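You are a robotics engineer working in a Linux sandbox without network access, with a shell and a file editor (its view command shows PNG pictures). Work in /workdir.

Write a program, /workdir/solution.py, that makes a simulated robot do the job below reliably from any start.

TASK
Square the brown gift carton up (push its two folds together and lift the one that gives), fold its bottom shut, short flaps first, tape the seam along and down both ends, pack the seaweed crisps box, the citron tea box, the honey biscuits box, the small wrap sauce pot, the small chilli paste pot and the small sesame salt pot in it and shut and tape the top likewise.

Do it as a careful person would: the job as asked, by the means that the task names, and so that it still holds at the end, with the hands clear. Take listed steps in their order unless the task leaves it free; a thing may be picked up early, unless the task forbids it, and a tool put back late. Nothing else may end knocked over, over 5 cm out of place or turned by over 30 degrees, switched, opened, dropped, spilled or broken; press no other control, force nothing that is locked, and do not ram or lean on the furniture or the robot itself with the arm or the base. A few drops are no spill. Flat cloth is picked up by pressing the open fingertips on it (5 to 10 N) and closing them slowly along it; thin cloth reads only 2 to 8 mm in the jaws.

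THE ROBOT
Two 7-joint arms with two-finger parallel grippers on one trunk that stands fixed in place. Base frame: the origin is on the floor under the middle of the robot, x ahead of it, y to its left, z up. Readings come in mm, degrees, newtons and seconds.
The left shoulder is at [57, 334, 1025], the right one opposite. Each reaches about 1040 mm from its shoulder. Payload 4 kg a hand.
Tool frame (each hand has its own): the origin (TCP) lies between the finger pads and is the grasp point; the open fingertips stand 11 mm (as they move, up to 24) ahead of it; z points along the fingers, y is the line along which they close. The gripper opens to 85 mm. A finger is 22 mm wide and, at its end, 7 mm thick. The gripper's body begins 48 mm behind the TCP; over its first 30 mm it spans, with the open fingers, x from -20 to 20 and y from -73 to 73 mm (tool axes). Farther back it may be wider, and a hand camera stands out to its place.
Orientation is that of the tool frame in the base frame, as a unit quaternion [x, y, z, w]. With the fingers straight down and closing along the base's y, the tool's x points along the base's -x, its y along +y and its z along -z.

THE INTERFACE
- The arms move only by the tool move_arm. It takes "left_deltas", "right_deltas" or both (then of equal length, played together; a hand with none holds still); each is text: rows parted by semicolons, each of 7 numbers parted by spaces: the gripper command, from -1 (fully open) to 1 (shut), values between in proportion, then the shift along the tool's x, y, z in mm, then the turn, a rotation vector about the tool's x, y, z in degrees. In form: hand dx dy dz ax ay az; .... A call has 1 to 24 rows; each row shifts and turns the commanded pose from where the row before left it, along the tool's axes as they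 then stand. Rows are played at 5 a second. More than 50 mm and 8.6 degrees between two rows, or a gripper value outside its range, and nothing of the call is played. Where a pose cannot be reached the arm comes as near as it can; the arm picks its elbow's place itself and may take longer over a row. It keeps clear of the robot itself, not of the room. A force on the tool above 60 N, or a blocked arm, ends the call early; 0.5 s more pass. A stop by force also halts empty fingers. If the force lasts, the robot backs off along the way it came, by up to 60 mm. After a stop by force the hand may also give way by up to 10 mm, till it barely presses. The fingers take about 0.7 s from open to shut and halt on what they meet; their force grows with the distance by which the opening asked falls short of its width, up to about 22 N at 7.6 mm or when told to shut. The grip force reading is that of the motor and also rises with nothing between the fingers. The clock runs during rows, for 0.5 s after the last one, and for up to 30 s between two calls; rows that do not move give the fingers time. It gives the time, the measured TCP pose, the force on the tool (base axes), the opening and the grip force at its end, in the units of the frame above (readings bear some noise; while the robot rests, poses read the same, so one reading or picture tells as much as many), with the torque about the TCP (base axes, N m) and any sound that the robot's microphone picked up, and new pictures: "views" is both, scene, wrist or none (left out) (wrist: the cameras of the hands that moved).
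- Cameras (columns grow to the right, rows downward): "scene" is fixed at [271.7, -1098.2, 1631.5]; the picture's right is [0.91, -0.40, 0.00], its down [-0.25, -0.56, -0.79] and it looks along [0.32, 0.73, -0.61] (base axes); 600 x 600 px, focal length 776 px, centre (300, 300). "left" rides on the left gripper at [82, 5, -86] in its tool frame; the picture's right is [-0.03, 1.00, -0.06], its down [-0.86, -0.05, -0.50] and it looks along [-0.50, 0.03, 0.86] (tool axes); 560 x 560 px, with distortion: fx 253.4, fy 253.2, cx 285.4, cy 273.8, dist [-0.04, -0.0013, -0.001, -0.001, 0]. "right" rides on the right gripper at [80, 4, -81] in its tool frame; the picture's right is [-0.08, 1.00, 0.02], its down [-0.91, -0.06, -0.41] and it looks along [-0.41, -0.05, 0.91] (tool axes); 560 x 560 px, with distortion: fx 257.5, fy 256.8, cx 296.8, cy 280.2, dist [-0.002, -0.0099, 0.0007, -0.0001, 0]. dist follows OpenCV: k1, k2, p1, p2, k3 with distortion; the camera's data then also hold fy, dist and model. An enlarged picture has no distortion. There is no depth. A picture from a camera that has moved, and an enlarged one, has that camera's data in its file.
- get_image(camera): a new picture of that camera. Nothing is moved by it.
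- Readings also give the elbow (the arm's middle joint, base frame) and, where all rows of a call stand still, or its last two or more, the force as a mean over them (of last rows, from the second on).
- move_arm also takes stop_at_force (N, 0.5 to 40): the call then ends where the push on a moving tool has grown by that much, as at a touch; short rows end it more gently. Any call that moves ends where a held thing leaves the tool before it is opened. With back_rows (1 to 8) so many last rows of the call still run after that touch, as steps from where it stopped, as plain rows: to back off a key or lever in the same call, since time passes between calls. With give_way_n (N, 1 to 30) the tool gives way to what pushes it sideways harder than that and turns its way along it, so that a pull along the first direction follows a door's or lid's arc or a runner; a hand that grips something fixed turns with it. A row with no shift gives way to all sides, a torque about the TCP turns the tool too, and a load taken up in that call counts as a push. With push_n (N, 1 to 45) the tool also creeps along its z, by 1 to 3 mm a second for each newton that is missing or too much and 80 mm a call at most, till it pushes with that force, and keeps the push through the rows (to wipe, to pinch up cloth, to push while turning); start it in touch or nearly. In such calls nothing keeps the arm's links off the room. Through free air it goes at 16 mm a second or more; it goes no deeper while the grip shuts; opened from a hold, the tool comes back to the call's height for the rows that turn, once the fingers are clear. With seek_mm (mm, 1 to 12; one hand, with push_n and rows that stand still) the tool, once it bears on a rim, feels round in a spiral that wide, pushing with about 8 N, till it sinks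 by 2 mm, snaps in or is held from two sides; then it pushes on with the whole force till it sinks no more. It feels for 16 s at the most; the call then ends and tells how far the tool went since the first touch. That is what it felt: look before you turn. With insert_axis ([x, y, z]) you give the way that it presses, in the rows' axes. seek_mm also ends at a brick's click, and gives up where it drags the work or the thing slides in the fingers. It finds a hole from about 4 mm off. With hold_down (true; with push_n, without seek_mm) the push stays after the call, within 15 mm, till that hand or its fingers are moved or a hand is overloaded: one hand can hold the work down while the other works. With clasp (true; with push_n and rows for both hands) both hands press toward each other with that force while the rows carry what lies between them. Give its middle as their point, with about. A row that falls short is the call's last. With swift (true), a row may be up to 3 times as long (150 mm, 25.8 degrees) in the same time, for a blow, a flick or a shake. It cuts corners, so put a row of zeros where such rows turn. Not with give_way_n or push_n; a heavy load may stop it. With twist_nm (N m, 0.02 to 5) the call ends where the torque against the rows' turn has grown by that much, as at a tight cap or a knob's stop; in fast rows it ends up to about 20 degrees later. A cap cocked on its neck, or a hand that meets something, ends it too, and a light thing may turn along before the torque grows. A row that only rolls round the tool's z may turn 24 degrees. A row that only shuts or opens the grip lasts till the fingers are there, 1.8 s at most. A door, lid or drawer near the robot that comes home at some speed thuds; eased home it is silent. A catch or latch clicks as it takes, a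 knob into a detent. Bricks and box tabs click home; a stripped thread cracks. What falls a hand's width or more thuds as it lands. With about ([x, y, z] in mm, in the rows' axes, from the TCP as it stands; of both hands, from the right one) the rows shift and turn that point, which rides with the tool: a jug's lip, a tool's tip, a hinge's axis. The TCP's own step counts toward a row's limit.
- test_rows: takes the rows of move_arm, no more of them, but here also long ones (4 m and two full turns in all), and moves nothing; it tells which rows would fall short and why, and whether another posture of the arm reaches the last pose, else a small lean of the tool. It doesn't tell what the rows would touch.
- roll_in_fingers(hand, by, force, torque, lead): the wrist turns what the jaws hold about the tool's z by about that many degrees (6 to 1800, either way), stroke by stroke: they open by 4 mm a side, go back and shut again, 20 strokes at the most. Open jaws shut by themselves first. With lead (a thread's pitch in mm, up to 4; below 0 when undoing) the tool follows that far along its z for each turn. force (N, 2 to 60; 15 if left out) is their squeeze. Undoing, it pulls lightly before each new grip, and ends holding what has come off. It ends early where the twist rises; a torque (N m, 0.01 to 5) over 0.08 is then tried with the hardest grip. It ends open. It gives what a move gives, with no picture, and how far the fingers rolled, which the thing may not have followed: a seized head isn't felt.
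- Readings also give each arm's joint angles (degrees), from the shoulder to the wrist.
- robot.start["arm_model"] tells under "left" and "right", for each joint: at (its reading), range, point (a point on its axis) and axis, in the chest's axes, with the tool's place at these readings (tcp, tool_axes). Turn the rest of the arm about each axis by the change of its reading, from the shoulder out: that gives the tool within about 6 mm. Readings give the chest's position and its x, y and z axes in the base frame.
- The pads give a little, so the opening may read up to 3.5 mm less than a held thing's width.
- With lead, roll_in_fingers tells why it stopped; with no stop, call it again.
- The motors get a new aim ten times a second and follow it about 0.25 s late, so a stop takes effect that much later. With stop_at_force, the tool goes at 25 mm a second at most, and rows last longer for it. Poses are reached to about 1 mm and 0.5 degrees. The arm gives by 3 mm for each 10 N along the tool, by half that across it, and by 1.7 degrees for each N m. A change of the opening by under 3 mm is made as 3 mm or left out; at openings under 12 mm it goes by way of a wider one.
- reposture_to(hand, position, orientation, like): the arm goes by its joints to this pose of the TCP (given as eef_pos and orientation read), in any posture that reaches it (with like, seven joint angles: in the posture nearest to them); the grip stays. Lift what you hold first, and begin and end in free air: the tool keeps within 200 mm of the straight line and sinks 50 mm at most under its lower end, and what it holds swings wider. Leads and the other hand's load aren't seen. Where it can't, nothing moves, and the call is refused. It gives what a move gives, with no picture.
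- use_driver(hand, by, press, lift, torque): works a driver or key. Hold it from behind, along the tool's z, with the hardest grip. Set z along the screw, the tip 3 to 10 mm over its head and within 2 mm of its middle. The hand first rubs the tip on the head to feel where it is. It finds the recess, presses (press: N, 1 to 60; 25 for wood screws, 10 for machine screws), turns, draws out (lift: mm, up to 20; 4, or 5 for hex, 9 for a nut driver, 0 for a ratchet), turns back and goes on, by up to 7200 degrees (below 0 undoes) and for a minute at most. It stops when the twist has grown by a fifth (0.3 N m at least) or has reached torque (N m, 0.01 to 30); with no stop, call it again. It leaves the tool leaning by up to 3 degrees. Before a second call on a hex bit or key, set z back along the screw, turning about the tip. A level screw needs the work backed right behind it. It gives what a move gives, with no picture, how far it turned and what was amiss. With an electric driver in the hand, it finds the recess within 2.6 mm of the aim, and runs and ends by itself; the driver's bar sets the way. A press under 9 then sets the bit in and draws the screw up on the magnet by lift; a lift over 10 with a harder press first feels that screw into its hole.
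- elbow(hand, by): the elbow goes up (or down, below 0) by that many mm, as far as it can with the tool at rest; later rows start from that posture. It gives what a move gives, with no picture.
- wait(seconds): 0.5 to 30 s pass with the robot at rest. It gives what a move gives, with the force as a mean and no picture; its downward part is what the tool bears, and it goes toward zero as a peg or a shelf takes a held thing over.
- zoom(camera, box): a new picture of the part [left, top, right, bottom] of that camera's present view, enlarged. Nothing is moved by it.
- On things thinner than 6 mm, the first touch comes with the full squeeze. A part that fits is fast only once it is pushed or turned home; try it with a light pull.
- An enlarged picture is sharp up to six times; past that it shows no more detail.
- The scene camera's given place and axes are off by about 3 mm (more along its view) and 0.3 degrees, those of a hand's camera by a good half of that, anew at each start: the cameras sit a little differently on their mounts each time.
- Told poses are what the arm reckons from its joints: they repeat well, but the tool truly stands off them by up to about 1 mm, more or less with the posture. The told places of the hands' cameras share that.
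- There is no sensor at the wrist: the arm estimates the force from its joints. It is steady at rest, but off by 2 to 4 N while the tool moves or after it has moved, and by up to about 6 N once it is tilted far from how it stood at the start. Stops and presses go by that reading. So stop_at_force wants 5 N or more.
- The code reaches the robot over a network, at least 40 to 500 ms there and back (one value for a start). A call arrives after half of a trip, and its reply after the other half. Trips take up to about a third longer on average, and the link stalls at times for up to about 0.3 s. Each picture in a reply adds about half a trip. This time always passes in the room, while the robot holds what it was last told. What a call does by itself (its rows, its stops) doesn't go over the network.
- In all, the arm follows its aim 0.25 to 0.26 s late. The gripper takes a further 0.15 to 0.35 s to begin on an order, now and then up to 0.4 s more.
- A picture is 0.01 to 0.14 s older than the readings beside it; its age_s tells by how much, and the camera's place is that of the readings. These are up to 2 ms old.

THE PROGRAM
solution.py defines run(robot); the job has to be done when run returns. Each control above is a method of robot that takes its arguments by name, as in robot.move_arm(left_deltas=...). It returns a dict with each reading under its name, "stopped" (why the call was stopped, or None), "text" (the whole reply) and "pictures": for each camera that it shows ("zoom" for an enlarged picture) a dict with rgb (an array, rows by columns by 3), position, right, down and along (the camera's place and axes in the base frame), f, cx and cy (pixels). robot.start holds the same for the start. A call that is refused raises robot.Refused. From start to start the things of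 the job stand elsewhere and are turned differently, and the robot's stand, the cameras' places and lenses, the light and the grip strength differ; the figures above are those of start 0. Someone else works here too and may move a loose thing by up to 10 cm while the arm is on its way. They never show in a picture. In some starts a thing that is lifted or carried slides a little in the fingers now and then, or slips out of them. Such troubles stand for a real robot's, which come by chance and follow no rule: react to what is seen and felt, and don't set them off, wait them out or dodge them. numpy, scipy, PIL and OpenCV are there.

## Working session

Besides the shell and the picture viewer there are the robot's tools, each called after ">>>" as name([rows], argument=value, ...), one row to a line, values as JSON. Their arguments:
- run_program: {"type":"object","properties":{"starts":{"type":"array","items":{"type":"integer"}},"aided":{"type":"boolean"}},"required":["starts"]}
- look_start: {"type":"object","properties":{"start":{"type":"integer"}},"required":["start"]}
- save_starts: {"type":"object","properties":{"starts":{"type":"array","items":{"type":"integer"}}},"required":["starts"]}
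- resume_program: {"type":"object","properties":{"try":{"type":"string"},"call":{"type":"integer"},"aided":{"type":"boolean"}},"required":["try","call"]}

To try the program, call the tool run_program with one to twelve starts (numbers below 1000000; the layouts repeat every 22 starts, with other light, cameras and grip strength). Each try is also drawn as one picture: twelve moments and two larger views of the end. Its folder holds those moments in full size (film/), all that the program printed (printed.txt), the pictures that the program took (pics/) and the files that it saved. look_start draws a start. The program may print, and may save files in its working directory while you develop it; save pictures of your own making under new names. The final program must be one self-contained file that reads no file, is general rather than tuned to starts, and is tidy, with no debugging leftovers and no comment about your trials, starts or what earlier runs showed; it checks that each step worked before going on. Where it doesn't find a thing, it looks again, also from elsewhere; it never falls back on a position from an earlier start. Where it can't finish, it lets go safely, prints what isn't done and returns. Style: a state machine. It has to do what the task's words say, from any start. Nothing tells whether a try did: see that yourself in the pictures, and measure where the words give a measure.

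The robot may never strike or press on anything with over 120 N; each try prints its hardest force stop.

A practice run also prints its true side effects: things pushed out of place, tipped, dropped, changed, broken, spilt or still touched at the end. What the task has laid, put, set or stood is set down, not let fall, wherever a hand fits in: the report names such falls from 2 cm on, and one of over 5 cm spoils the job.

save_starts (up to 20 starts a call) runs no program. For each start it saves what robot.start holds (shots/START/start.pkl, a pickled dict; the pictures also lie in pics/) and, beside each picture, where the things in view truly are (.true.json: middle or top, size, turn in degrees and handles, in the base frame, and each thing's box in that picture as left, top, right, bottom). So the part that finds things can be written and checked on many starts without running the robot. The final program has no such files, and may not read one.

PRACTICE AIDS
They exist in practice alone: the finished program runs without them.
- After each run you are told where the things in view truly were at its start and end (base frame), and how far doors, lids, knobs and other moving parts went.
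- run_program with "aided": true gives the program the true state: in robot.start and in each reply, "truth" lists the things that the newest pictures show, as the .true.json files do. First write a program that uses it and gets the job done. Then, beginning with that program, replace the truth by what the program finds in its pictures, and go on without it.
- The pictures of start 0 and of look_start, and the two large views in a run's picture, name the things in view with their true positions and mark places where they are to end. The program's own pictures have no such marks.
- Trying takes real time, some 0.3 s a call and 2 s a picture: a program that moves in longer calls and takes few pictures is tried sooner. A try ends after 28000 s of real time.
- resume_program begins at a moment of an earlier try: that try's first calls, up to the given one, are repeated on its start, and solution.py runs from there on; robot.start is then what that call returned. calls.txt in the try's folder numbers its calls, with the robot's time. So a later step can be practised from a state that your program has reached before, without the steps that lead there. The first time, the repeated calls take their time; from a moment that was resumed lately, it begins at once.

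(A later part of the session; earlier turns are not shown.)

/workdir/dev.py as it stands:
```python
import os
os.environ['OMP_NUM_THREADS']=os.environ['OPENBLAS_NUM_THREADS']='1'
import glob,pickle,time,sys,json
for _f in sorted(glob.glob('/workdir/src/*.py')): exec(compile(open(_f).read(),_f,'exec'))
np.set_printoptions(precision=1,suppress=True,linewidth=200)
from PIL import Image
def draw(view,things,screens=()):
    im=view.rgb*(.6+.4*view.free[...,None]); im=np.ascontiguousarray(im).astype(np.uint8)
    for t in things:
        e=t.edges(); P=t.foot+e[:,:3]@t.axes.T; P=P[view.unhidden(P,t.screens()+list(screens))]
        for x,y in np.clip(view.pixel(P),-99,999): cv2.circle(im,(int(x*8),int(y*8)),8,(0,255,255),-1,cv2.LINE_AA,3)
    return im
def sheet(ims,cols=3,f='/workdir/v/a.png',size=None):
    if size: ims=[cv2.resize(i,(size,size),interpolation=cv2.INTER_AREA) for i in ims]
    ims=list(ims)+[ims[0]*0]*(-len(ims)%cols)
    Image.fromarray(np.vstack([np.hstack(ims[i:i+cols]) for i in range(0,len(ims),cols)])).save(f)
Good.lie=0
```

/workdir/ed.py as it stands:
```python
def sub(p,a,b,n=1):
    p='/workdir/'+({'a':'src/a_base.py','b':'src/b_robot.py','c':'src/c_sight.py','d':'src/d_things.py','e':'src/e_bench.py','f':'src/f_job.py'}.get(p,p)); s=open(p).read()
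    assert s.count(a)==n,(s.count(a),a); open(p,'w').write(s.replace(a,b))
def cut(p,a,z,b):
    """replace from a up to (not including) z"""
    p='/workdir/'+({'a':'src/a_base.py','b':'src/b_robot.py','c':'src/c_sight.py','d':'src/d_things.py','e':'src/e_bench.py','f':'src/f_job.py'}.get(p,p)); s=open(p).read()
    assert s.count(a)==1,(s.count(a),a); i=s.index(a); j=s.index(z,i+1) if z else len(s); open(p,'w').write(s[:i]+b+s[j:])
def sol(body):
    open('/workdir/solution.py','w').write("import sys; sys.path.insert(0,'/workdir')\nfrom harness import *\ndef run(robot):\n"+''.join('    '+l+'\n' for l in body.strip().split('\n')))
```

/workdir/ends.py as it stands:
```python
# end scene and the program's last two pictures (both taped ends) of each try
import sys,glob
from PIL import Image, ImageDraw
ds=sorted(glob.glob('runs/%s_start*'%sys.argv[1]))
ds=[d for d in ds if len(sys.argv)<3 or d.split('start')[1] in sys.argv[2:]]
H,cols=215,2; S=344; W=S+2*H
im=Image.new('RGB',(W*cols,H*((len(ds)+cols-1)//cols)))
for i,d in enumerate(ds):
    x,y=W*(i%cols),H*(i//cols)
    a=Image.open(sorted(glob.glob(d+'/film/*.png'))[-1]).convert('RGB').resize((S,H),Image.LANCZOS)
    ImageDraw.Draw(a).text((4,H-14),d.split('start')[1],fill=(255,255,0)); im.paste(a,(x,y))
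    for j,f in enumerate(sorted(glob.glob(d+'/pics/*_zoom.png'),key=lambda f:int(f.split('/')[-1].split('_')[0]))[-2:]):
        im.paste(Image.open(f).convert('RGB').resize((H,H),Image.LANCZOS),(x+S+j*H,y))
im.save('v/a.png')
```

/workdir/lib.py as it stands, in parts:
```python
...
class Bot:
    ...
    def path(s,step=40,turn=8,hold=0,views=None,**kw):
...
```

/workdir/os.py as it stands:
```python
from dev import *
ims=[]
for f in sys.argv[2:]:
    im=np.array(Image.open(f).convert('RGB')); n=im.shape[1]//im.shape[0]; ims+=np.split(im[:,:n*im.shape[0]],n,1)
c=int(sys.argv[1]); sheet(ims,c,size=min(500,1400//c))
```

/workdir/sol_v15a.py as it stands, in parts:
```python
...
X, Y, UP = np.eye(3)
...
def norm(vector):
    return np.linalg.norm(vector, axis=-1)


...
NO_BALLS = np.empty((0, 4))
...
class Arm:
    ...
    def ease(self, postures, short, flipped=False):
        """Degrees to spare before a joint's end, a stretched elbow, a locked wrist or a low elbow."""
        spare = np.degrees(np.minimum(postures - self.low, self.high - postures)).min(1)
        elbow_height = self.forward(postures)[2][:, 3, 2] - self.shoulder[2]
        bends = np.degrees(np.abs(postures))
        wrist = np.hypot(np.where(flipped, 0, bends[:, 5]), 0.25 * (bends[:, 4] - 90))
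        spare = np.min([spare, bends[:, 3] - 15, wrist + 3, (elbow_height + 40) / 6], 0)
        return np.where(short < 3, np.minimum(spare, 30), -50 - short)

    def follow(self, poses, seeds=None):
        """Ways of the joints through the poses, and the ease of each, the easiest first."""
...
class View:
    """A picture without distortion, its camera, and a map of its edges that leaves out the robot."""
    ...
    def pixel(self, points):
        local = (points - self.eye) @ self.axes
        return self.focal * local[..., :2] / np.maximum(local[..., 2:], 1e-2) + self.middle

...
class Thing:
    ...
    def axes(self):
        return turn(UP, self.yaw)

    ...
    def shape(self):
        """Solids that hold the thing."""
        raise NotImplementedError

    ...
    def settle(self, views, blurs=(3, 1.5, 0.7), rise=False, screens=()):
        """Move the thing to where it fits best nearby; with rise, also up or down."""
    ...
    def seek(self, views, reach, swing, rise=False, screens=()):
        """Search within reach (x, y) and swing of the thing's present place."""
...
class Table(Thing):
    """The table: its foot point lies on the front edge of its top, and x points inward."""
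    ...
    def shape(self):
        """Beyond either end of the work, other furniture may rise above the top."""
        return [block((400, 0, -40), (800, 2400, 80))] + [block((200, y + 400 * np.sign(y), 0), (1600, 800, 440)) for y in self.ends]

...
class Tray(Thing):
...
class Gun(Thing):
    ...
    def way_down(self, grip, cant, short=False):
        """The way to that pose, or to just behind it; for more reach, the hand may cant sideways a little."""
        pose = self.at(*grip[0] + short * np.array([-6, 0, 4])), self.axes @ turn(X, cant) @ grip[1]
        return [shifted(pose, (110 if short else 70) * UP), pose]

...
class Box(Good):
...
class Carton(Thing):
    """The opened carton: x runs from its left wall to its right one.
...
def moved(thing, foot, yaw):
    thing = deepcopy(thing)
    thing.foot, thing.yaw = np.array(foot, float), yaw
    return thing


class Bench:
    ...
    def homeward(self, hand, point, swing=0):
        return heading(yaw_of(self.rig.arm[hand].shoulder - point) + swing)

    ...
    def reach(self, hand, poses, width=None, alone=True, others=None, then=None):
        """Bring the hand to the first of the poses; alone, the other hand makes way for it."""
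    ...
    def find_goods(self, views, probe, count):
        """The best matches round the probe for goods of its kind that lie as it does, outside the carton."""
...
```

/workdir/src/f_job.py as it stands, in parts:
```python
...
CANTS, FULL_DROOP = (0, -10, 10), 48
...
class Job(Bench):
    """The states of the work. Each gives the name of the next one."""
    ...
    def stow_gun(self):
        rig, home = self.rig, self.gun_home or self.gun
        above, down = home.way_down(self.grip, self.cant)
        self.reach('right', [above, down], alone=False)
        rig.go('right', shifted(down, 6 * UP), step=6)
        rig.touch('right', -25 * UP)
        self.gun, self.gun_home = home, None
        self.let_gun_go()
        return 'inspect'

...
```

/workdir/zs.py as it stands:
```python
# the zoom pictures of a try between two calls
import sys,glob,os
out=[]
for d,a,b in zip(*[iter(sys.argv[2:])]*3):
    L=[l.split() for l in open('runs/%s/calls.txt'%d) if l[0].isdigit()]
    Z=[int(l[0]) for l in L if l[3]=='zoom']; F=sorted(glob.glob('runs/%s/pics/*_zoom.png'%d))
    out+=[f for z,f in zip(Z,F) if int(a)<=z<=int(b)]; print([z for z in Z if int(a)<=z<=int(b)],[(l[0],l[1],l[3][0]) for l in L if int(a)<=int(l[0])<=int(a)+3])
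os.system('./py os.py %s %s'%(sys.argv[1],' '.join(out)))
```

```bash
cd /workdir && python3 ends.py 107 && cp v/a.png v/b.png; sed -n 40,55p src/e_bench.py; sed -n 69,211p src/e_bench.py; sed -n 196,275p src/d_things.py; sed -n 110,178p src/c_sight.py
```

```text
    def strain(self, hand, wrists, places):
        """How far the worst of these places of the wrist lies outside an easy reach."""
        wrists = at_places(np.column_stack([wrists, np.zeros(len(wrists))]), places)[..., :3]
        distance = norm(wrists - self.rig.arm[hand].shoulder)
        return np.abs(distance - np.clip(distance, 330, 680)).max(1)

    def homeward(self, hand, point, swing=0):
        return heading(yaw_of(self.rig.arm[hand].shoulder - point) + swing)

    def plan(self, hand, way, ranges, solids, **options):
        choice, merit = self.rig.best(hand, way, ranges, solids, **options)
        if merit < WORST_MERIT:
            raise Trouble('the %s hand has no room or reach for its work' % hand)
        return choice

    def park(self, hand):
        rest = self.rig.arm[hand].shoulder + (380, -190 * SIDE[hand], 60), leaning(-X, 15)
        self.rig.approach(hand, [rest, rest], self.solids())

    def withdraw(self, hand):
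        """Draw the hand back from whatever it is near, the clearest way that the arm can go."""
        rig = self.rig
        position, axes = pose = rig.aim[hand] = rig.pose(hand)
        ways = unit([-axes[:, 2], UP - axes[:, 2], UP])
        balls = carried(rig.hand(hand), position + ways[:, None] * np.array([[0], [15], [40], [80], [130]]), axes)
        gaps = np.minimum(gap_to_solids(balls, self.solids()), gap_to_balls(balls, rig.balls(OTHER[hand])))
        if gaps[0, 0] < 25:
            ease = [rig.arm[hand].follow([pose, shifted(pose, 130 * way)], rig.posture(hand))[1][0] for way in ways]
            merit = np.minimum(gaps, 20).sum(1) + 0.5 * np.clip(ease, -20, 20)
            with suppress(Trouble):
                rig.shift(hand, 130 * ways[merit.argmax()], step=12)

    def gaze(self, hand, point, radius, swing=0, slants=(35, 25, 45, 12), alone=True):
        """Go and take a picture of what lies round the point."""
        def way(slant, more):
            toward = self.homeward(hand, point, swing + more)
            axes = leaning(toward, slant + 14)
            return [(point + 380 * (UP * cosd(slant) + toward * sind(slant)) - axes @ EYE, axes)] * 2

        others = None if alone else self.rig.balls(OTHER[hand])
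        choice = self.plan(hand, way, (slants, (0, 20, -20, 40, -40)), self.solids(), width=85, wanted=35, others=others)
        self.reach(hand, way(*choice), 85, alone)
        return self.rig.view(hand, point, radius)

    def screens(self, thing):
        """Solids that may hide the thing."""
        return self.carton.screens() if isinstance(thing, (Good, Gun)) else []

    def locate(self, guesses, hands=HANDS):
        """Look for a thing that may have been moved; of several guesses at it, gives the one that fits best."""
        views, first = [], guesses[0]
        for attempt, (reach, swing) in enumerate(((110, 15), (160, 45), (220, -25))):
            for hand, side in zip(hands[::-1], (1, -1)):
                views.append(self.gaze(hand, first.middle(), first.RADIUS + reach - 50, side * swing, alone=len(hands) > 1))
            found = deepcopy(guesses)
            for thing in found:
                thing.seek(views, reach, min(thing.SWING * (attempt + 1), 180), screens=self.screens(thing))
                thing.refine(views)
            thing = max(found, key=lambda thing: thing.score + 0.03 * (thing is found[0]))
            if thing.score > thing.SURE:
                return thing
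        raise Trouble('the %s is not to be found' % first.NAME)

    def confirm(self, thing, *hands, rise=False, correct=True):
        """A last look from close by, to see that the thing has not been moved and to correct its place.

        A poor view raises a doubt only once; it is overruled if the thing is then found in the same place.
        """
        views = [self.rig.view(hand, thing.middle(), thing.RADIUS) for hand in hands]
        seen = deepcopy(thing)
        seen.seek(views, thing.RADIUS / 2, min(thing.SWING, 12), rise, self.screens(thing))
        shift, spin = seen.foot - thing.foot, (seen.yaw - thing.yaw) * bool(thing.SWING)
        plain = correct and seen.score > 0.27
        if seen.score < 0.6 * thing.SURE or norm(shift) > (12 if plain else 20) or abs(spin) > 8:
            if plain or norm(thing.foot - self.doubted) > 5:
                self.doubted = thing.foot
                raise Trouble('the %s is not where it was' % thing.NAME)
        trust = np.clip(25 * norm(shift) / thing.RADIUS, 0.4, 1) * plain
        thing.foot, thing.yaw, self.doubted = thing.foot + trust * shift, thing.yaw + trust * spin, np.zeros(3)

    def find_carton(self):
        """Look for the carton as it should stand; till it is taped, a knock may also have skewed it."""
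        carton = self.carton
        if isinstance(carton, Carton):
            carton.let_go()
        try:
            self.carton = self.locate(self.guesses + [carton])
        except Trouble:
            if not isinstance(carton, Carton) or carton.floored or carton.sealed:
                raise
            self.carton = self.locate([carton.flat().opened(corner) for corner in range(14, 120, 15)])
        self.guesses = []
        return self.carton

    def find_fallen_gun(self, centres):
        """Look round each of the centres from three sides, and then more closely at what has been found."""
        floor, sides = self.table.foot[2], ((-45, (35, 45, 25)), (0, (8, 18, 28, 55)), (45, (35, 45, 25)))
        for x, y, _ in centres:
            gun = FallenGun((x, y, floor), 0)
            with suppress(Trouble):
                for reach, order in ((320, sides), (180, sides[::-1]), (180, sides)):
                    gun.search([self.gaze('right', gun.middle(), reach, *side) for side in order], reach, floor, self.rig.random)
                    if reach < 320 and not 0.8 < gun.score / gun.SURE < 1.4:
                        break
                if gun.score > gun.SURE:
                    return gun
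        raise Trouble('the tape gun is not to be found')

    def find_goods(self, views, probe, count):
        """The best matches round the probe for goods of its kind that lie as it does, outside the carton."""
        places, found = places_round(probe, 130, 5, np.unique(steps(-probe.SWING, probe.SWING, 10))), []
        places[:, 2] = self.floor(places)
        scores = probe.rate(views, places, probe.BLUR)
        scores[(np.abs((places[:, :3] - self.carton.foot) @ self.carton.axes)[:, :2] < (120, 95)).all(1)] = -9
        for _ in range(count + 7):
            for other in self.goods + found:
                scores[norm(places[:, :2] - other.foot[:2]) < 40] = -9
            place = places[scores.argmax()]
            scores[norm(places[:, :2] - place[:2]) < 12] = -9
            good = moved(probe, place[:3], place[3])
            good.settle(views, rise=len(views) > 1, screens=self.screens(probe))
            good.refine(views)
            good.score += 0.025 * (len(views) - 1)
            if good.score > good.SURE and -6 < good.foot[2] - place[2] < 12:
                good.foot[2] = max(good.foot[2], place[2])
                found.append(good)
        return found

    def find_all_goods(self, spots, fallen=False):
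        """Look for the goods that are still to be packed: on the tray, round the given spots, then farther afield.

        Where one may have fallen, each place is looked at from three sides, for goods that lie in any way.
        """
        missing = {Pot: max(3 - self.packed, 0), Box: min(6 - self.packed, 3)}
        around = [self.tray.foot + (x, y, 0) for x, y in ((0, -190), (210, -190), (210, 30), (0, 190), (210, 250))]
        around += [self.carton.foot + (x, y, 0) for x, y in ((200, -40), (0, -220), (-140, 60))]
        self.goods = []
        for i, centre in enumerate([self.tray.foot, *spots, self.tray.foot, *around]):
            hand, wary = 'left' if centre[1] > -200 else 'right', fallen or i > 0
            sides, views = ((0, (20, 35, 50, 5)), (-60, (35, 25, 12)), (60, (35, 25, 12))), []
            for side in sides[:3 if wary else 1]:
                with suppress(Trouble):
                    views.append(self.gaze(hand, centre + 40 * UP, 190, *side))
            probes = [kind(centre, 0, lie) for kind in missing if missing[kind] and views for lie in range(len(kind.LIES) if wary else 1)]
            found = [good for probe in probes for good in self.find_goods(views, probe, missing[type(probe)])]
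            for good in sorted(found, key=lambda good: -good.score):
                if missing[type(good)] and all(norm(good.foot - other.foot) > 38 for other in self.goods):
                    missing[type(good)] -= 1
                    self.goods.append(good)
            if not any(missing.values()):
                return
        raise Trouble('not all goods are to be found')

    def floor(self, points):
        """The height at which a thing stands at each point."""
        on_tray = (np.abs((points[..., :3] - self.tray.foot) @ self.tray.axes)[..., :2] < (90, 125)).all(-1)
        return self.table.foot[2] + 4 * on_tray

        return self.at(*origin + 31 * axes[:, 2]), self.axes @ axes @ leaning(heading(azimuth), tilt)

    def lettering(self, views):
        """Above zero if the views show print on what is taken for its top, below zero if they show none."""
        origin, axes = self.body()
        points = np.array([self.at(*origin + axes @ (x, y, self.HEIGHT)) for x, y in product(steps(-14, 14, 1.5), repeat=2)])
        facing = [view for view in views if unit(view.eye - self.foot) @ self.axes @ axes[:, 2] > 0.3]
        return sum(norm(view.read(view.maps[0], points)).mean() - 0.2 for view in facing)

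    def refine(self, views):
        """Of the two ends of a good that lies tipped over, the printed one is its top."""
        if self.lie and type(self)(self.foot, self.yaw + 180, self.lie).lettering(views) > self.lettering(views):
            self.yaw += 180


class Box(Good):
    NAME, RADIUS, SWING, SURE = 'box', 70, 90, 0.44
    SOLIDS = [block((0, 0, 18), (72, 46, 36))]
    BALLS = np.array(list(product((-29, 0, 29), (-16, 16), (9, 27), (9,))), float)
    GRIPS = (46, (0, 180)), (72, (90, 270))
    LIES = (np.eye(3), 18), (turn(X, 90), 23), (turn(X, 90) @ turn(UP, 90), 36)

    def edges(self):
        edges = outline(self.shape()[0], 3)
        return edges[edges[:, 2] > edges[:, 2].max() - 1]


class Pot(Good):
    NAME, RADIUS, SURE = 'pot', 60, 0.38
    SOLIDS = [block((0, 0, 18), (53, 14, 36), turn(UP, yaw)) for yaw in range(0, 180, 45)]
    BALLS = np.array([(*(18 * heading(yaw) + z * UP), 9) for yaw in range(0, 360, 45) for z in (9, 27)])
    GRIPS = ((54, range(0, 360, 18)),)
    LIES = (np.eye(3), 18), (turn(X, 90), 27)
    RIMS = (0, 25), (36, 27)

    @property
    def SWING(self):
        return 180 * self.lie

    def edges(self):
        origin, axes = self.body()
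        rims = np.vstack([circle(z * UP, radius, spacing=3) for z, radius in self.RIMS])
        rims = np.hstack([origin + rims[:, :3] @ axes.T, rims[:, 3:] @ axes.T])
        return rims[rims[:, 2] > 24]

    def refine(self, views):
        """Any straight edge may pass for one rim of a lying pot, so both have to be seen, and well."""
        super().refine(views)
        if self.lie:
            part, place = deepcopy(self), np.append(self.foot, self.yaw)[None]
            for rim in self.RIMS:
                part.RIMS = (rim,)
                self.score = min(self.score, 2 * part.rate(views, place, 1)[0])
            self.score *= 0.85


class FlatCarton(Thing):
    """The folded carton: x runs from its left fold to its right one, y toward its top flaps."""
    NAME, RADIUS, BLUR = 'flat carton', 230, 8

    def shape(self):
        return [block((0, 0, 6), (370, 252, 12))]

    def screens(self):
        return []

    def edges(self):
        parts = [line((-185, -42, 6), (-185, 42, 6)), line((185, -45, 12), (185, 45, 12))]
        for s in (-1, 1):
            parts.append(line((-182.5, 45 * s, 7), (-182.5, 123 * s, 7), (-27.5, 123 * s, 12.5), (-27.5, 45 * s, 12.5)))
            parts.append(line((-22.5, 47 * s, 12.5), (-22.5, 126.5 * s, 12.5), (182.5, 126.5 * s, 12.5), (182.5, 47 * s, 12.5)))
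        return np.vstack(parts)

    def opened(self, corner):
        """The carton as it would lie if it were opened to this angle, its lowest wall staying put."""
        return Carton(self.at(80 * cosd(corner) - 80, 0, 0), self.yaw, corner)


class SlackCarton(FlatCarton):
    """A carton that stands only a little open, to be pressed down and handled like a flat one."""
    def edges(self):
        return np.vstack([outline(solid) for solid in self.shape()])

    def screens(self):
        """Solids that hide its own edges."""
        return self.solids()

    def rate(self, views, places, blur, screens=()):
        """For each place (x, y, z, yaw), the share of the thing's edges that the views bear out."""
        edges, axes, screens = self.edges(), self.axes, self.screens() + list(screens)
        spins = Rotation.from_rotvec(np.radians(places[:, 3:]) * UP).as_matrix().transpose(0, 2, 1)
        total, seen, expected = np.zeros(len(places)), np.zeros(len(places)), 1
        for view in views:
            shown = edges[view.unhidden(self.foot + edges[:, :3] @ axes.T, screens)]
            shown = shown[np.random.default_rng(0).permutation(len(shown))[:max(70, 120000 // len(places))]]
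            weights = norm(np.cross(unit(self.foot + shown[:, :3] @ axes.T - view.eye), shown[:, 3:] @ axes.T))
            expected += weights.sum()
            for first in range(0, len(places) if len(shown) else 0, 4000):
                part = slice(first, first + 4000)
                points = shown[:, :3] @ spins[part] + places[part, None, :3]
                total[part] += view.match(points, shown[:, 3:] @ spins[part], blur) @ weights
                seen[part] += view.read(view.free, points) @ weights
        return total / (0.7 * seen + 0.3 * expected)

    def settle(self, views, blurs=(3, 1.5, 0.7), rise=False, screens=()):
        """Move the thing to where it fits best nearby; with rise, also up or down."""
        lever = np.radians(norm(self.edges()[:, :2]).max())
        moves = np.array(list(product((0, -1, 1), (0, -1, 1), (0, -1, 1) if rise else (0,), (0, -1 / lever, 1 / lever))))
        for blur in blurs:
            for _ in range(6):
                places = np.append(self.foot, self.yaw) + np.vstack([moves * blur / 3, moves * blur])
                scores = self.rate(views, places, blur, screens)
                best = scores.argmax()
                self.foot, self.yaw, self.score = places[best, :3], places[best, 3], scores[best]
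                if best == 0:
                    break
        return self.score

    def seek(self, views, reach, swing, rise=False, screens=()):
        """Search within reach (x, y) and swing of the thing's present place."""
        blur, lever = self.BLUR, np.radians(norm(self.edges()[:, :2]).mean())
        spans = [np.unique(steps(-r, r, 1.5 * blur)) for r in np.broadcast_to(reach, 2)]
        moves = np.array(list(product(*spans, (0,), np.unique(steps(-swing, swing, 1.7 * blur / lever)))))
        starts = [np.append(self.foot, self.yaw)]
        places = starts[0] + moves
        scores = self.rate(views, places, blur, screens)
        for _ in range(4):
            starts.append(places[scores.argmax()])
            scores[norm((places - starts[-1]) * (1, 1, 1, lever)) < 3 * blur] = -9
        fits = []
        for place in starts:
            self.foot, self.yaw = place[:3], place[3]
            self.settle(views, (0.6 * blur, 1.5), rise, screens)
            fits.append((self.score, self.foot, self.yaw))
        self.score, self.foot, self.yaw = max(fits, key=lambda fit: fit[0])
        return self.settle(views, (0.7,), rise, screens)

    def tune(self, views, name, values, blur=1.2, screens=()):
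        """Set one of the thing's own angles to the value that fits best."""
        scores = []
        for self.angle[name] in values:
            scores.append(self.rate(views, np.append(self.foot, self.yaw)[None], blur, screens)[0])
        self.angle[name] = values[int(np.argmax(scores))]
        return self.angle[name]

    def refine(self, views):
        """Fit the thing's own angles, if it has any."""
```

View /workdir/v/b.png

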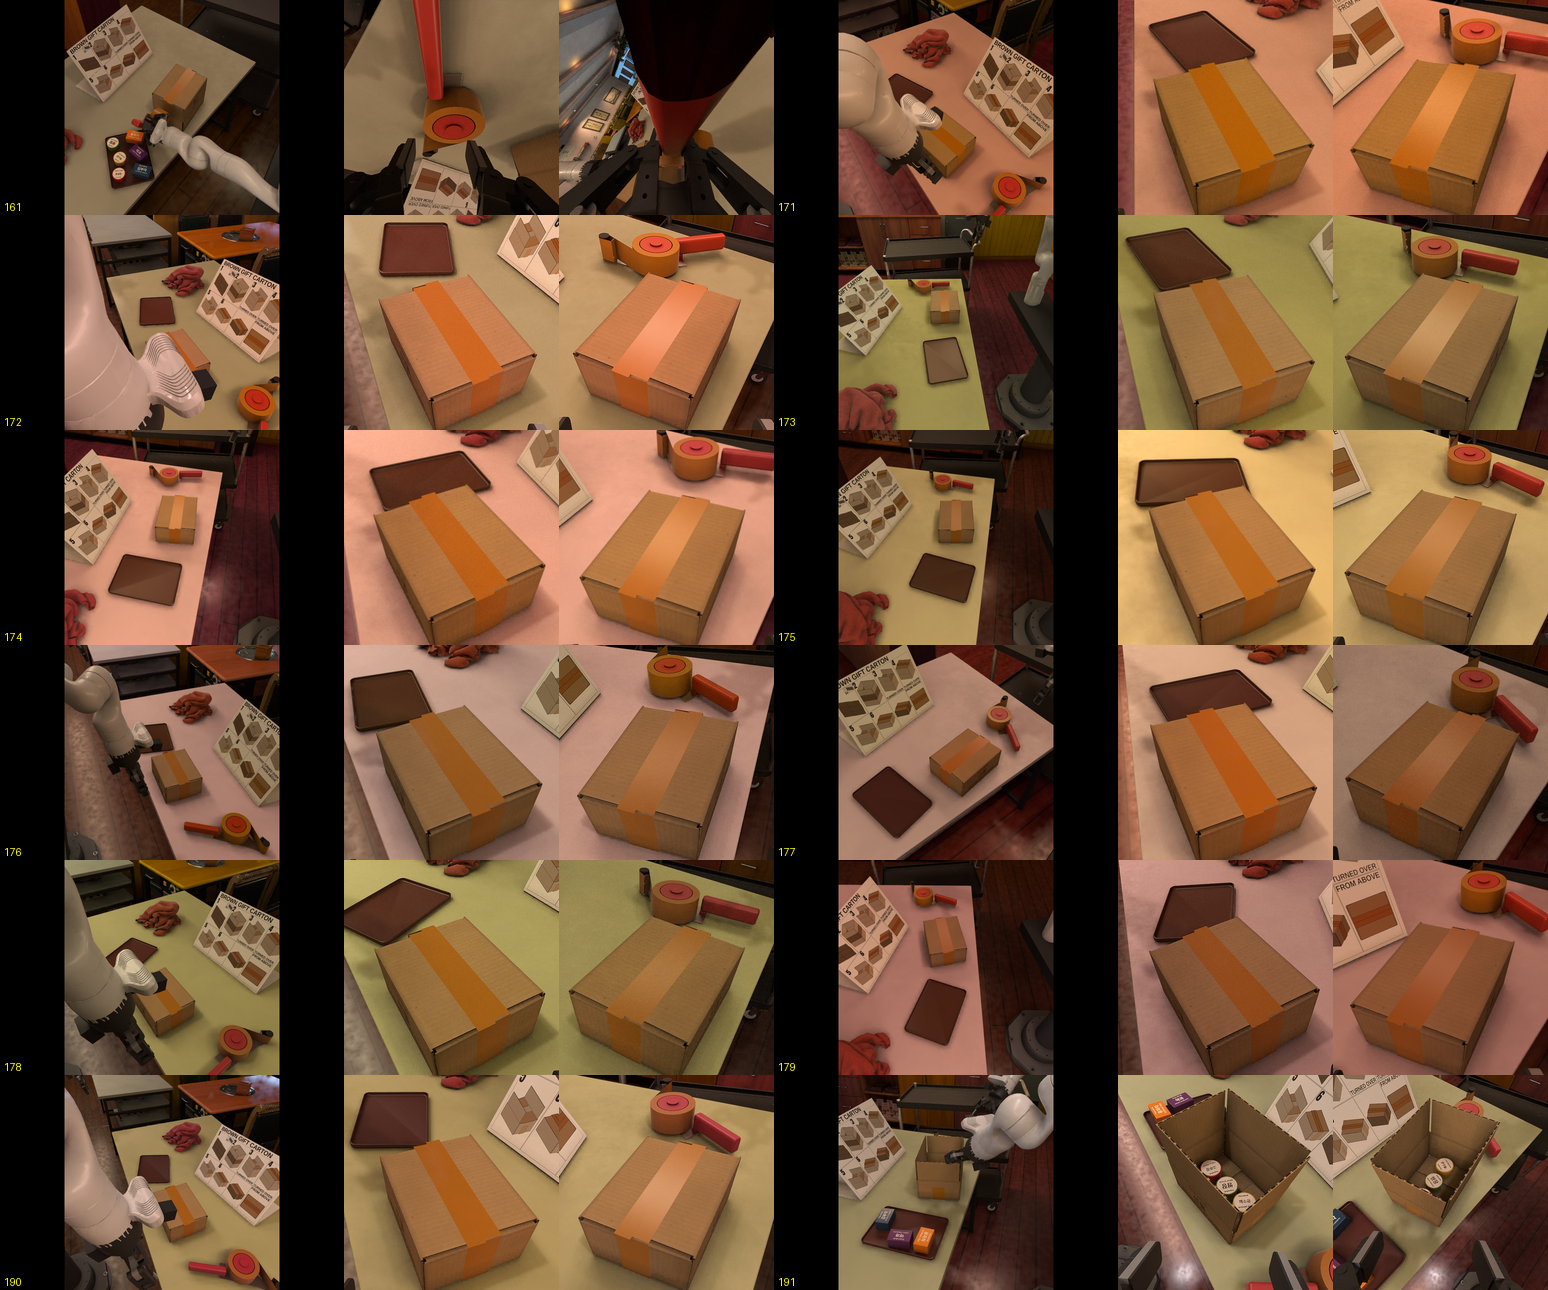

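```bash
cd /workdir
cat > rz.py <<'E'
# views of an unaided try, by call number
from dev import *
def zooms(d):
    L=[l.split() for l in open('runs/%s/calls.txt'%d) if l[0].isdigit()]
    return dict(zip([int(l[0]) for l in L if l[3]=='zoom'],sorted(glob.glob('runs/%s/pics/*_zoom.png'%d),key=lambda f:int(os.path.basename(f).split('_')[0]))))
def load(f):
    p=json.load(open(f[:-4]+'.json')); p['rgb']=np.array(Image.open(f).convert('RGB')); return View(p,NO_BALLS)
E
cat > /tmp/a.py <<'E'
from rz import *
Z=zooms('107_start191'); T=np.array([690,180,760.]); ims=[]
for z,f in Z.items():
    if z<330: continue
    v=load(f); px=v.pixel(T)/v.rgb.shape[0]
    if (abs(px-.5)<.25).all() and len(ims)<12:
        im=np.ascontiguousarray(v.rgb).astype(np.uint8); cv2.putText(im,str(z),(5,30),0,1,(255,255,0),2); ims.append(im)
sheet(ims,4,size=360)
E
./py /tmp/a.py
```

```text
(no output)
```

View /workdir/v/a.png

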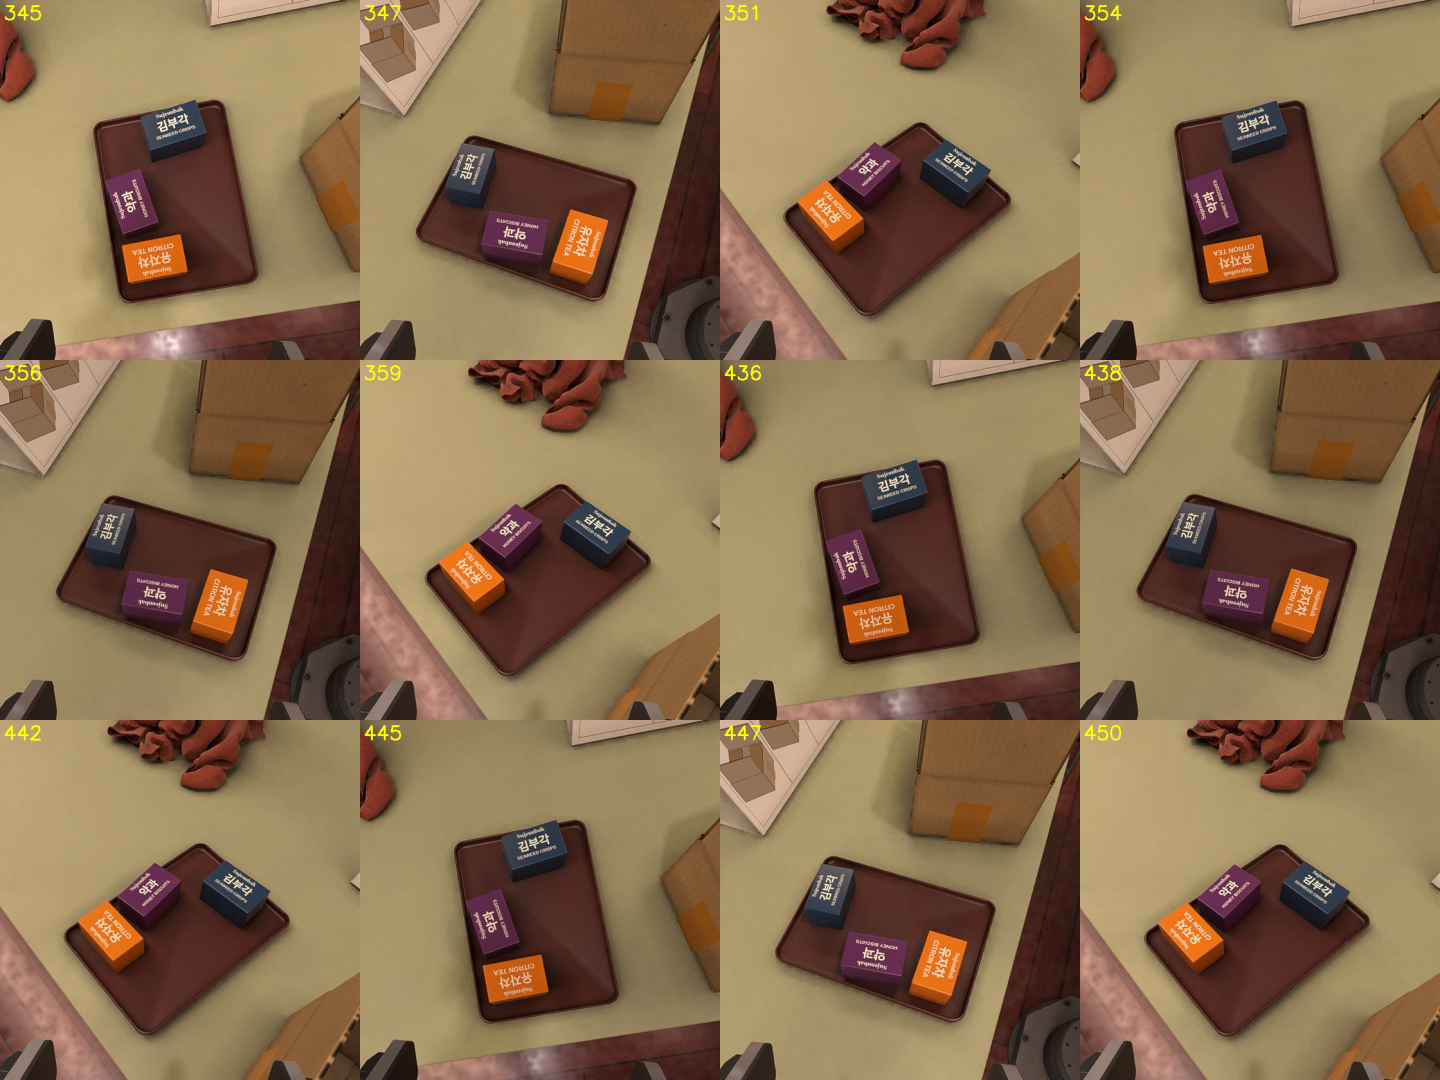

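```bash
cd /workdir && awk '$1>=290 && $1<=346 {printf "%s:%s ", $1, substr($4,1,1)}' runs/107_start191/calls.txt; echo; python3 zs.py 4 107_start191 285 344; cat > /tmp/b.py <<'E'
from rz import *
Z=zooms('107_start191')
j=Job.__new__(Job); j.goods=[]; j.table=Table((490,0,735),0); j.carton=Carton((652,-117,735),-80,88,False,True); j.tray=Tray((685,175,735),90)
V=[load(Z[z]) for z in (345,347,351)]
j.tray.seek(V,30,20,rise=True); print(j.tray.foot,j.tray.yaw,j.tray.score)
for lie in range(3):
    for g in j.find_goods(V,Box(j.tray.foot,0,lie),3): print(lie,g.foot,round(g.yaw),round(g.score,2))
E
./py /tmp/b.py
```

```text
290:r 291:m 292:r 293:r 294:r 295:z 296:m 297:m 298:m 299:w 300:w 301:w 302:r 303:r 304:z 305:m 306:m 307:m 308:m 309:m 310:z 311:m 312:r 313:r 314:z 315:m 316:m 317:m 318:w 319:w 320:w 321:r 322:r 323:z 324:m 325:m 326:m 327:m 328:m 329:z 330:m 331:r 332:z 333:m 334:m 335:m 336:r 337:r 338:z 339:r 340:r 341:z 342:r 343:z 344:r 345:z 346:r 
[295, 304, 310, 314, 323, 329, 332, 338, 341, 343] [('285', '756.2', 'm'), ('286', '758.4', 'm'), ('287', '760.3', 'm'), ('288', '761.7', 'm')]
[685.1 177.9 728.5] 90.16717081436286 0.5622447361842421
```

View /workdir/v/a.png

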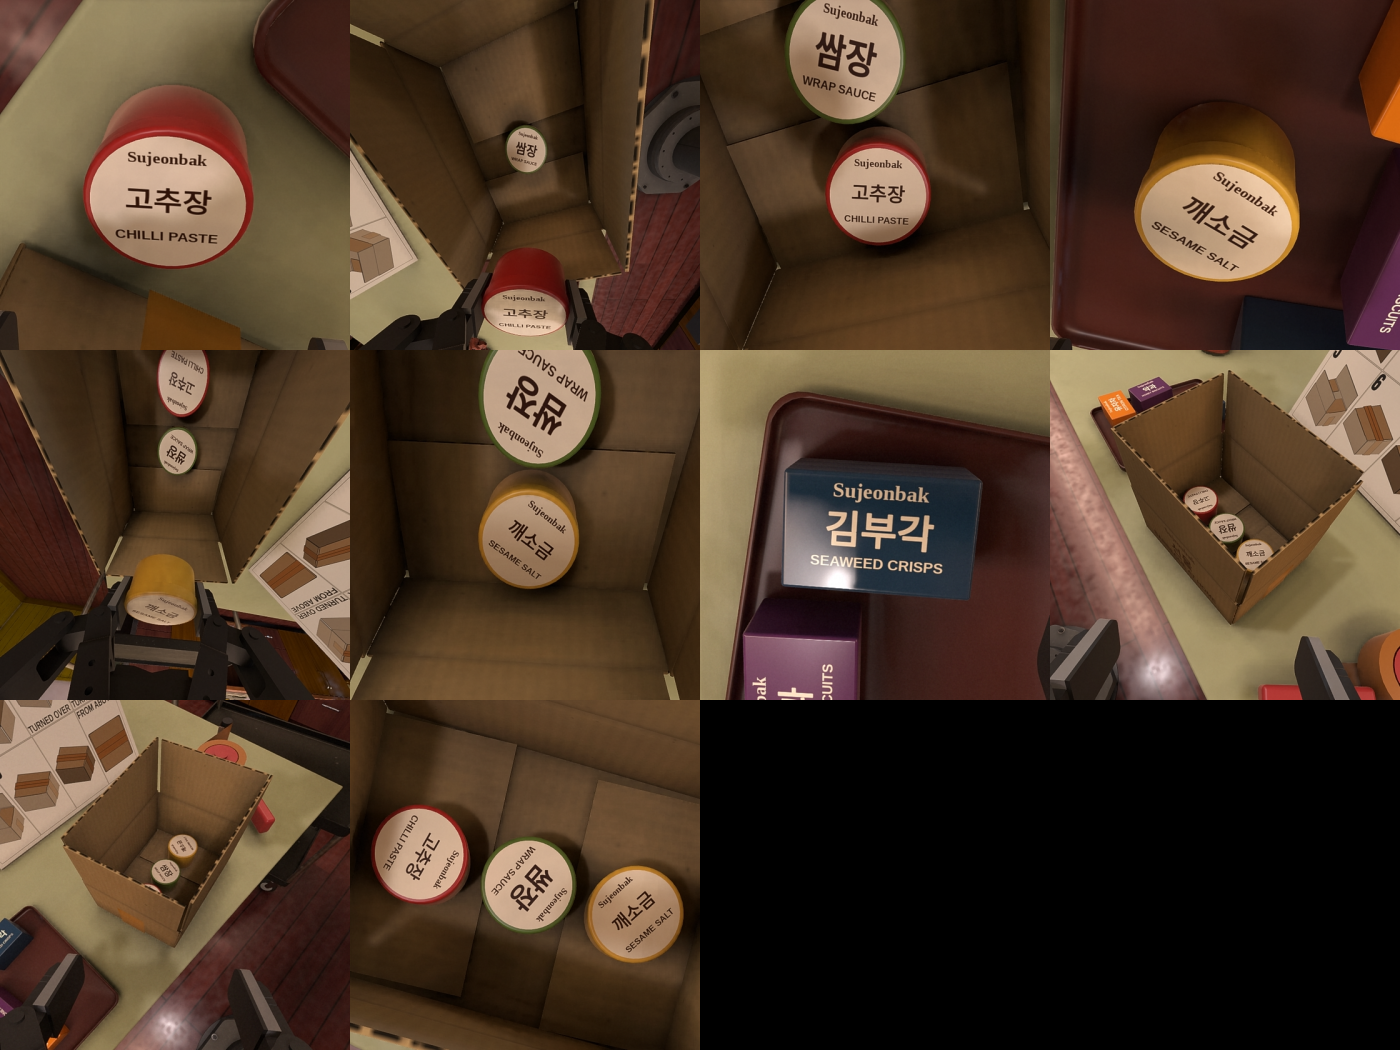

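```bash
cd /workdir && cat > /tmp/b.py <<'E'
from rz import *
Z=zooms('107_start191')
for zs in ((345,347,351),(354,356,359)):
  V=[load(Z[z]) for z in zs]
  for x,y,yaw in ((770,162,-83),(610,213,91),(684,229,9)):
    out=[]
    for lie in range(3):
        best=None
        for add in (0,90):
            g=Box((x,y,739),yaw+add,lie); g.seek(V,20,10); g.settle(V,rise=True)
            if not best or g.score>best.score: best=g
        out.append('%d %s %.2f'%(lie,best.foot-(x,y,739),best.score+.05))
    g=Box((x,y,739),yaw); g.seek(V[:1],20,10)
    print(*out,'| single',g.foot-(x,y,739),'%.2f'%g.score)
E
./py /tmp/b.py; cat fg.py | head -40; ls runs/09[5-9]*/v_*count_goods* 2>/dev/null | wc -l; ls -d runs/09[3-9]*
```

```text
0 [ 0.3  1.1 -7.1] 0.57 1 [ -4.8   0.6 -17.1] 0.46 2 [-45.5  23.7  14. ] 0.25 | single [-3.4  3.   0. ] 0.67
0 [-3.   1.6 -7.6] 0.54 1 [  2.2   1.7 -17.8] 0.46 2 [-12.9 -15.8  -1. ] 0.33 | single [-4.   2.4  0. ] 0.69
0 [-1.5  1.9 -7.3] 0.56 1 [ -0.9  -3.2 -16.8] 0.46 2 [-13.3  12.6 -12.3] 0.26 | single [-3.6  2.7  0. ] 0.67
0 [ 0.2  1.1 -7. ] 0.60 1 [  5.4   2.  -17. ] 0.51 2 [-45.8  23.7  14. ] 0.26 | single [-3.9  2.9  0. ] 0.66
0 [-3.   1.5 -7.6] 0.55 1 [  2.2   1.6 -17.8] 0.46 2 [-12.9 -15.8  -1.2] 0.30 | single [-4.3  2.4  0. ] 0.69
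0 [-1.4  1.9 -7.3] 0.57 1 [ -0.9  -3.2 -16.8] 0.47 2 [-13.2  12.6 -12. ] 0.26 | single [-4.   2.6  0. ] 0.67
from dev import *
class FG(Gun):
    """The gun in whatever way it has come to rest."""
    HANDLE, SURE = block((-88, -16.5, 29), (126, 21, 28)), 0.3
    axes = np.eye(3)

    def edges(self):
        rims = [circle((x, y, z), radius, 9) for x, y, radius in ((36, 10, 52.5), (141.5, -50.5, 12)) for z in (5, 55)]
        plate = line((139, -56, 0), (100, -45, 0), (-38, -33, 0), (-38, 25, 0), (68, 25, 0), (146, -46, 0), spacing=11)
        return np.vstack([outline(self.HANDLE, 18), *rims, circle((36, 10, 55), 37, 9), plate])

    def rate_poses(self, views, reds, centres, rotations, blur):
        """For each pose of the handle, how well its red outline and the gun's edges show in the views."""
        edges, spins, total = self.edges(), rotations.transpose(0, 2, 1), 0
        points, directions = centres[:, None] + (edges[:, :3] - self.HANDLE.centre) @ spins, edges[:, 3:] @ spins
        spine = centres[:, None] + steps(-60, 60, 15)[:, None] * spins[:, :1]
        for view, red in zip(views, reds):
            ray = unit(centres[:, None] - view.eye)
            side = np.cross(spins[:, :1], ray)
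            half = np.abs(unit(side) @ rotations) @ self.HANDLE.half[:, None]
            for sign, inside in product((-1, 1), (-1, 1)):
                total += inside / 10 * (view.read(red, spine + sign * unit(side) * (half - inside * (1.5 * blur + 2))) * norm(side)).mean(1)
            total += (view.match(points, directions, blur) * norm(np.cross(directions, ray))).mean(1)
        return total / len(views)

    def search(self, views, reach, random):
        """Climb from many poses that put the handle on something red, dropping the poorer ones as they go."""
        reds = [np.clip(2.5 * np.log((view.rgb[..., 0] + 5) / (view.rgb[..., 1] + 15)) - 1.1, 0, 1) * view.free for view in views]
        spots = self.middle() + reach * random.uniform(-1, 1, (300, 1000, 3))
        redness = sum(view.read(red, spots) for view, red in zip(views, reds))
        centres = np.repeat(spots.reshape(-1, 3)[np.argsort(-redness, None)[:200]], 60, 0)
        rotations = Rotation.random(len(centres), random).as_matrix()
        for blur, count in zip(np.geomspace(7, 0.8, 7), (400, 200, 80, 30, 12, 6, 3)):
            scores = self.rate_poses(views, reds, centres, rotations, blur)
            keep = np.argsort(-scores)[:count]
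            centres, rotations, scores = centres[keep], rotations[keep], scores[keep]
            for _ in range(50):
                change = blur * random.normal(size=(count, 6)) * (random.random((count, 6)) < 0.5) * random.exponential(1, (count, 1))
                tried = centres + (rotations @ change[:, :3, None])[..., 0] * (0.8, 0.4, 0.4), rotations @ Rotation.from_rotvec(change[:, 3:] * (0.04, 0.01, 0.01)).as_matrix()
                rated = self.rate_poses(views, reds, *tried, blur)
15
runs/094_start121
runs/095_start128
runs/096_start128
runs/097_start128
runs/098_start128
runs/099_start128
```

```bash
cd /workdir && cat > /tmp/c.py <<'E'
from dev import *
import harness
from multiprocessing import Pool
def one(f):
    raws,things,_,truth=pickle.load(open(f,'rb'))
    n=int(os.path.basename(f).split('_')[1]); d=os.path.dirname(f)
    job,_=pickle.load(open(d+'/ck_%03d.pkl'%n,'rb'))
    V=[View(*r) for r in raws]
    if len(V)%3==1 and len(V)>1: V=V[1:]
    if len(V)%3: return ''
    out=[]; missing={Pot:max(3-job.packed,0),Box:min(6-job.packed,3)}; job.goods=[]
    for i in range(0,len(V),3):
        views=V[i:i+3]; v=views[0]; ray=v.axes@np.append((np.array(v.rgb.shape[1::-1])/2-v.middle)/v.focal,1); z=job.table.foot[2]
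        c=v.eye+ray*(z+40-v.eye[2])/ray[2]-40*UP
        found=[g for k in missing if missing[k] for lie in range(len(k.LIES)) for g in job.find_goods(views,k(c,0,lie),missing[k])]
        for g in sorted(found,key=lambda g:-g.score):
            if missing[type(g)] and all(norm(g.foot-o.foot)>38 for o in job.goods): missing[type(g)]-=1; job.goods.append(g)
    return f[5:8]+' %d '%n+' '.join('%s%d%s'%(g.NAME[0],g.lie,g.foot[:2].round().astype(int)) for g in job.goods)
print('\n'.join(filter(None,Pool(2).map(one,sorted(glob.glob('runs/09[5-9]*/v_*count_goods*'))))))
E
./py /tmp/c.py > /tmp/old.txt; cat > /tmp/d.py <<'E'
from dev import *
import harness
job,_=pickle.load(open('runs/104_start161/ck_148.pkl','rb')); g=job.gun
for cant in CANTS: print(cant,[round(job.rig.arm['right'].follow(moved(g,g.foot+d*job.homeward('right',g.foot),g.yaw).way_down(job.grip,cant))[1][0],1) for d in (-12,-9,-6,-3,0,6,12,18)])
E
./py /tmp/d.py; python3 - <<'E'
from ed import *
sub('e',"-6 < good.foot[2] - place[2] < 12","abs(good.foot[2] - place[2]) < 12")
sub('b',"""        spare = np.min([spare, bends[:, 3] - 15, wrist + 3, (elbow_height + 40) / 6], 0)
""","""        elbow = np.maximum(bends[:, 3] - 15, bends[:, 3] / 20)
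        spare = np.min([spare, elbow, wrist + 3, (elbow_height + 40) / 6], 0)
""")
sub('f','''        rig, home = self.rig, self.gun_home or self.gun
        above, down = home.way_down(self.grip, self.cant)
''','''        """Lay the gun in its place, or a little nearer if that is at the very end of the arm's reach."""
        rig, home = self.rig, self.gun_home or self.gun
        for nearer in (0, 6, 12, 18):
            spot = moved(home, home.foot + nearer * self.homeward('right', home.foot), home.yaw)
            above, down = spot.way_down(self.grip, self.cant)
            if rig.arm['right'].follow([above, down])[1][0] > 4:
                break
''')
sub('f','''        self.gun, self.gun_home = home, None
''','''        self.gun, self.gun_home = spot, None
''')
E
./py /tmp/d.py; ./py /tmp/c.py > /tmp/new.txt; wc -l /tmp/old.txt; diff /tmp/old.txt /tmp/new.txt && echo same; sed -n 1,200p /tmp/new.txt | cut -c1-140
```

```text
0 [np.float64(-63.3), np.float64(-59.6), np.float64(-58.5), np.float64(-58.7), np.float64(-13.5), np.float64(-1.8), np.float64(5.1), np.float64(10.1)]
-10 [np.float64(21.7), np.float64(23.2), np.float64(24.4), np.float64(25.8), np.float64(27.1), np.float64(29.3), np.float64(30.0), np.float64(30.0)]
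10 [np.float64(-110.1), np.float64(-106.5), np.float64(-103.1), np.float64(-100.8), np.float64(-100.0), np.float64(-95.3), np.float64(-90.8), np.float64(-85.7)]
0 [np.float64(-63.3), np.float64(-59.6), np.float64(-58.5), np.float64(-58.7), np.float64(-9.2), np.float64(0.7), np.float64(5.1), np.float64(10.1)]
-10 [np.float64(21.7), np.float64(23.2), np.float64(24.4), np.float64(25.8), np.float64(27.1), np.float64(29.3), np.float64(30.0), np.float64(30.0)]
10 [np.float64(-110.1), np.float64(-106.5), np.float64(-103.1), np.float64(-100.8), np.float64(-100.0), np.float64(-95.3), np.float64(-90.8), np.float64(-85.7)]
15 /tmp/old.txt
same
095 329 p0[674 353] b0[761 342] b0[736 261] b0[704 197] p0[595  30]
095 375 p0[674 353] b0[761 342] b0[735 261] b0[704 197] p0[594  28]
095 422 p0[674 353] b0[761 342] b0[735 261] b0[704 197] p1[475 128]
095 468 p0[674 353] b0[761 342] b0[735 261] b0[704 197] p0[594  28]
096 312 p0[674 353] b0[761 342] b0[704 197] b0[736 261] p0[571  48]
096 351 p0[674 353] b0[760 342] b0[736 261] b0[704 197] p0[571  48]
096 542 b0[760 342] b0[736 261] b0[686 176]
096 642 b0[761 342] b0[736 261] b0[687 176]
096 742 b0[760 342] b0[736 261] b0[686 176]
096 842 b0[761 342] b0[736 261] b0[687 176]
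096 943 b0[761 342] b0[736 261] b0[687 176]
099 313 p0[674 353] b0[761 342] b0[736 261] b0[704 197] p0[548  37]
099 355 p0[674 353] b0[761 342] b0[736 261] b0[704 197] p0[547  37]
099 465 b0[760 342] b0[736 261] b0[685 180]
099 554 b0[681 197] b0[761 342]
```

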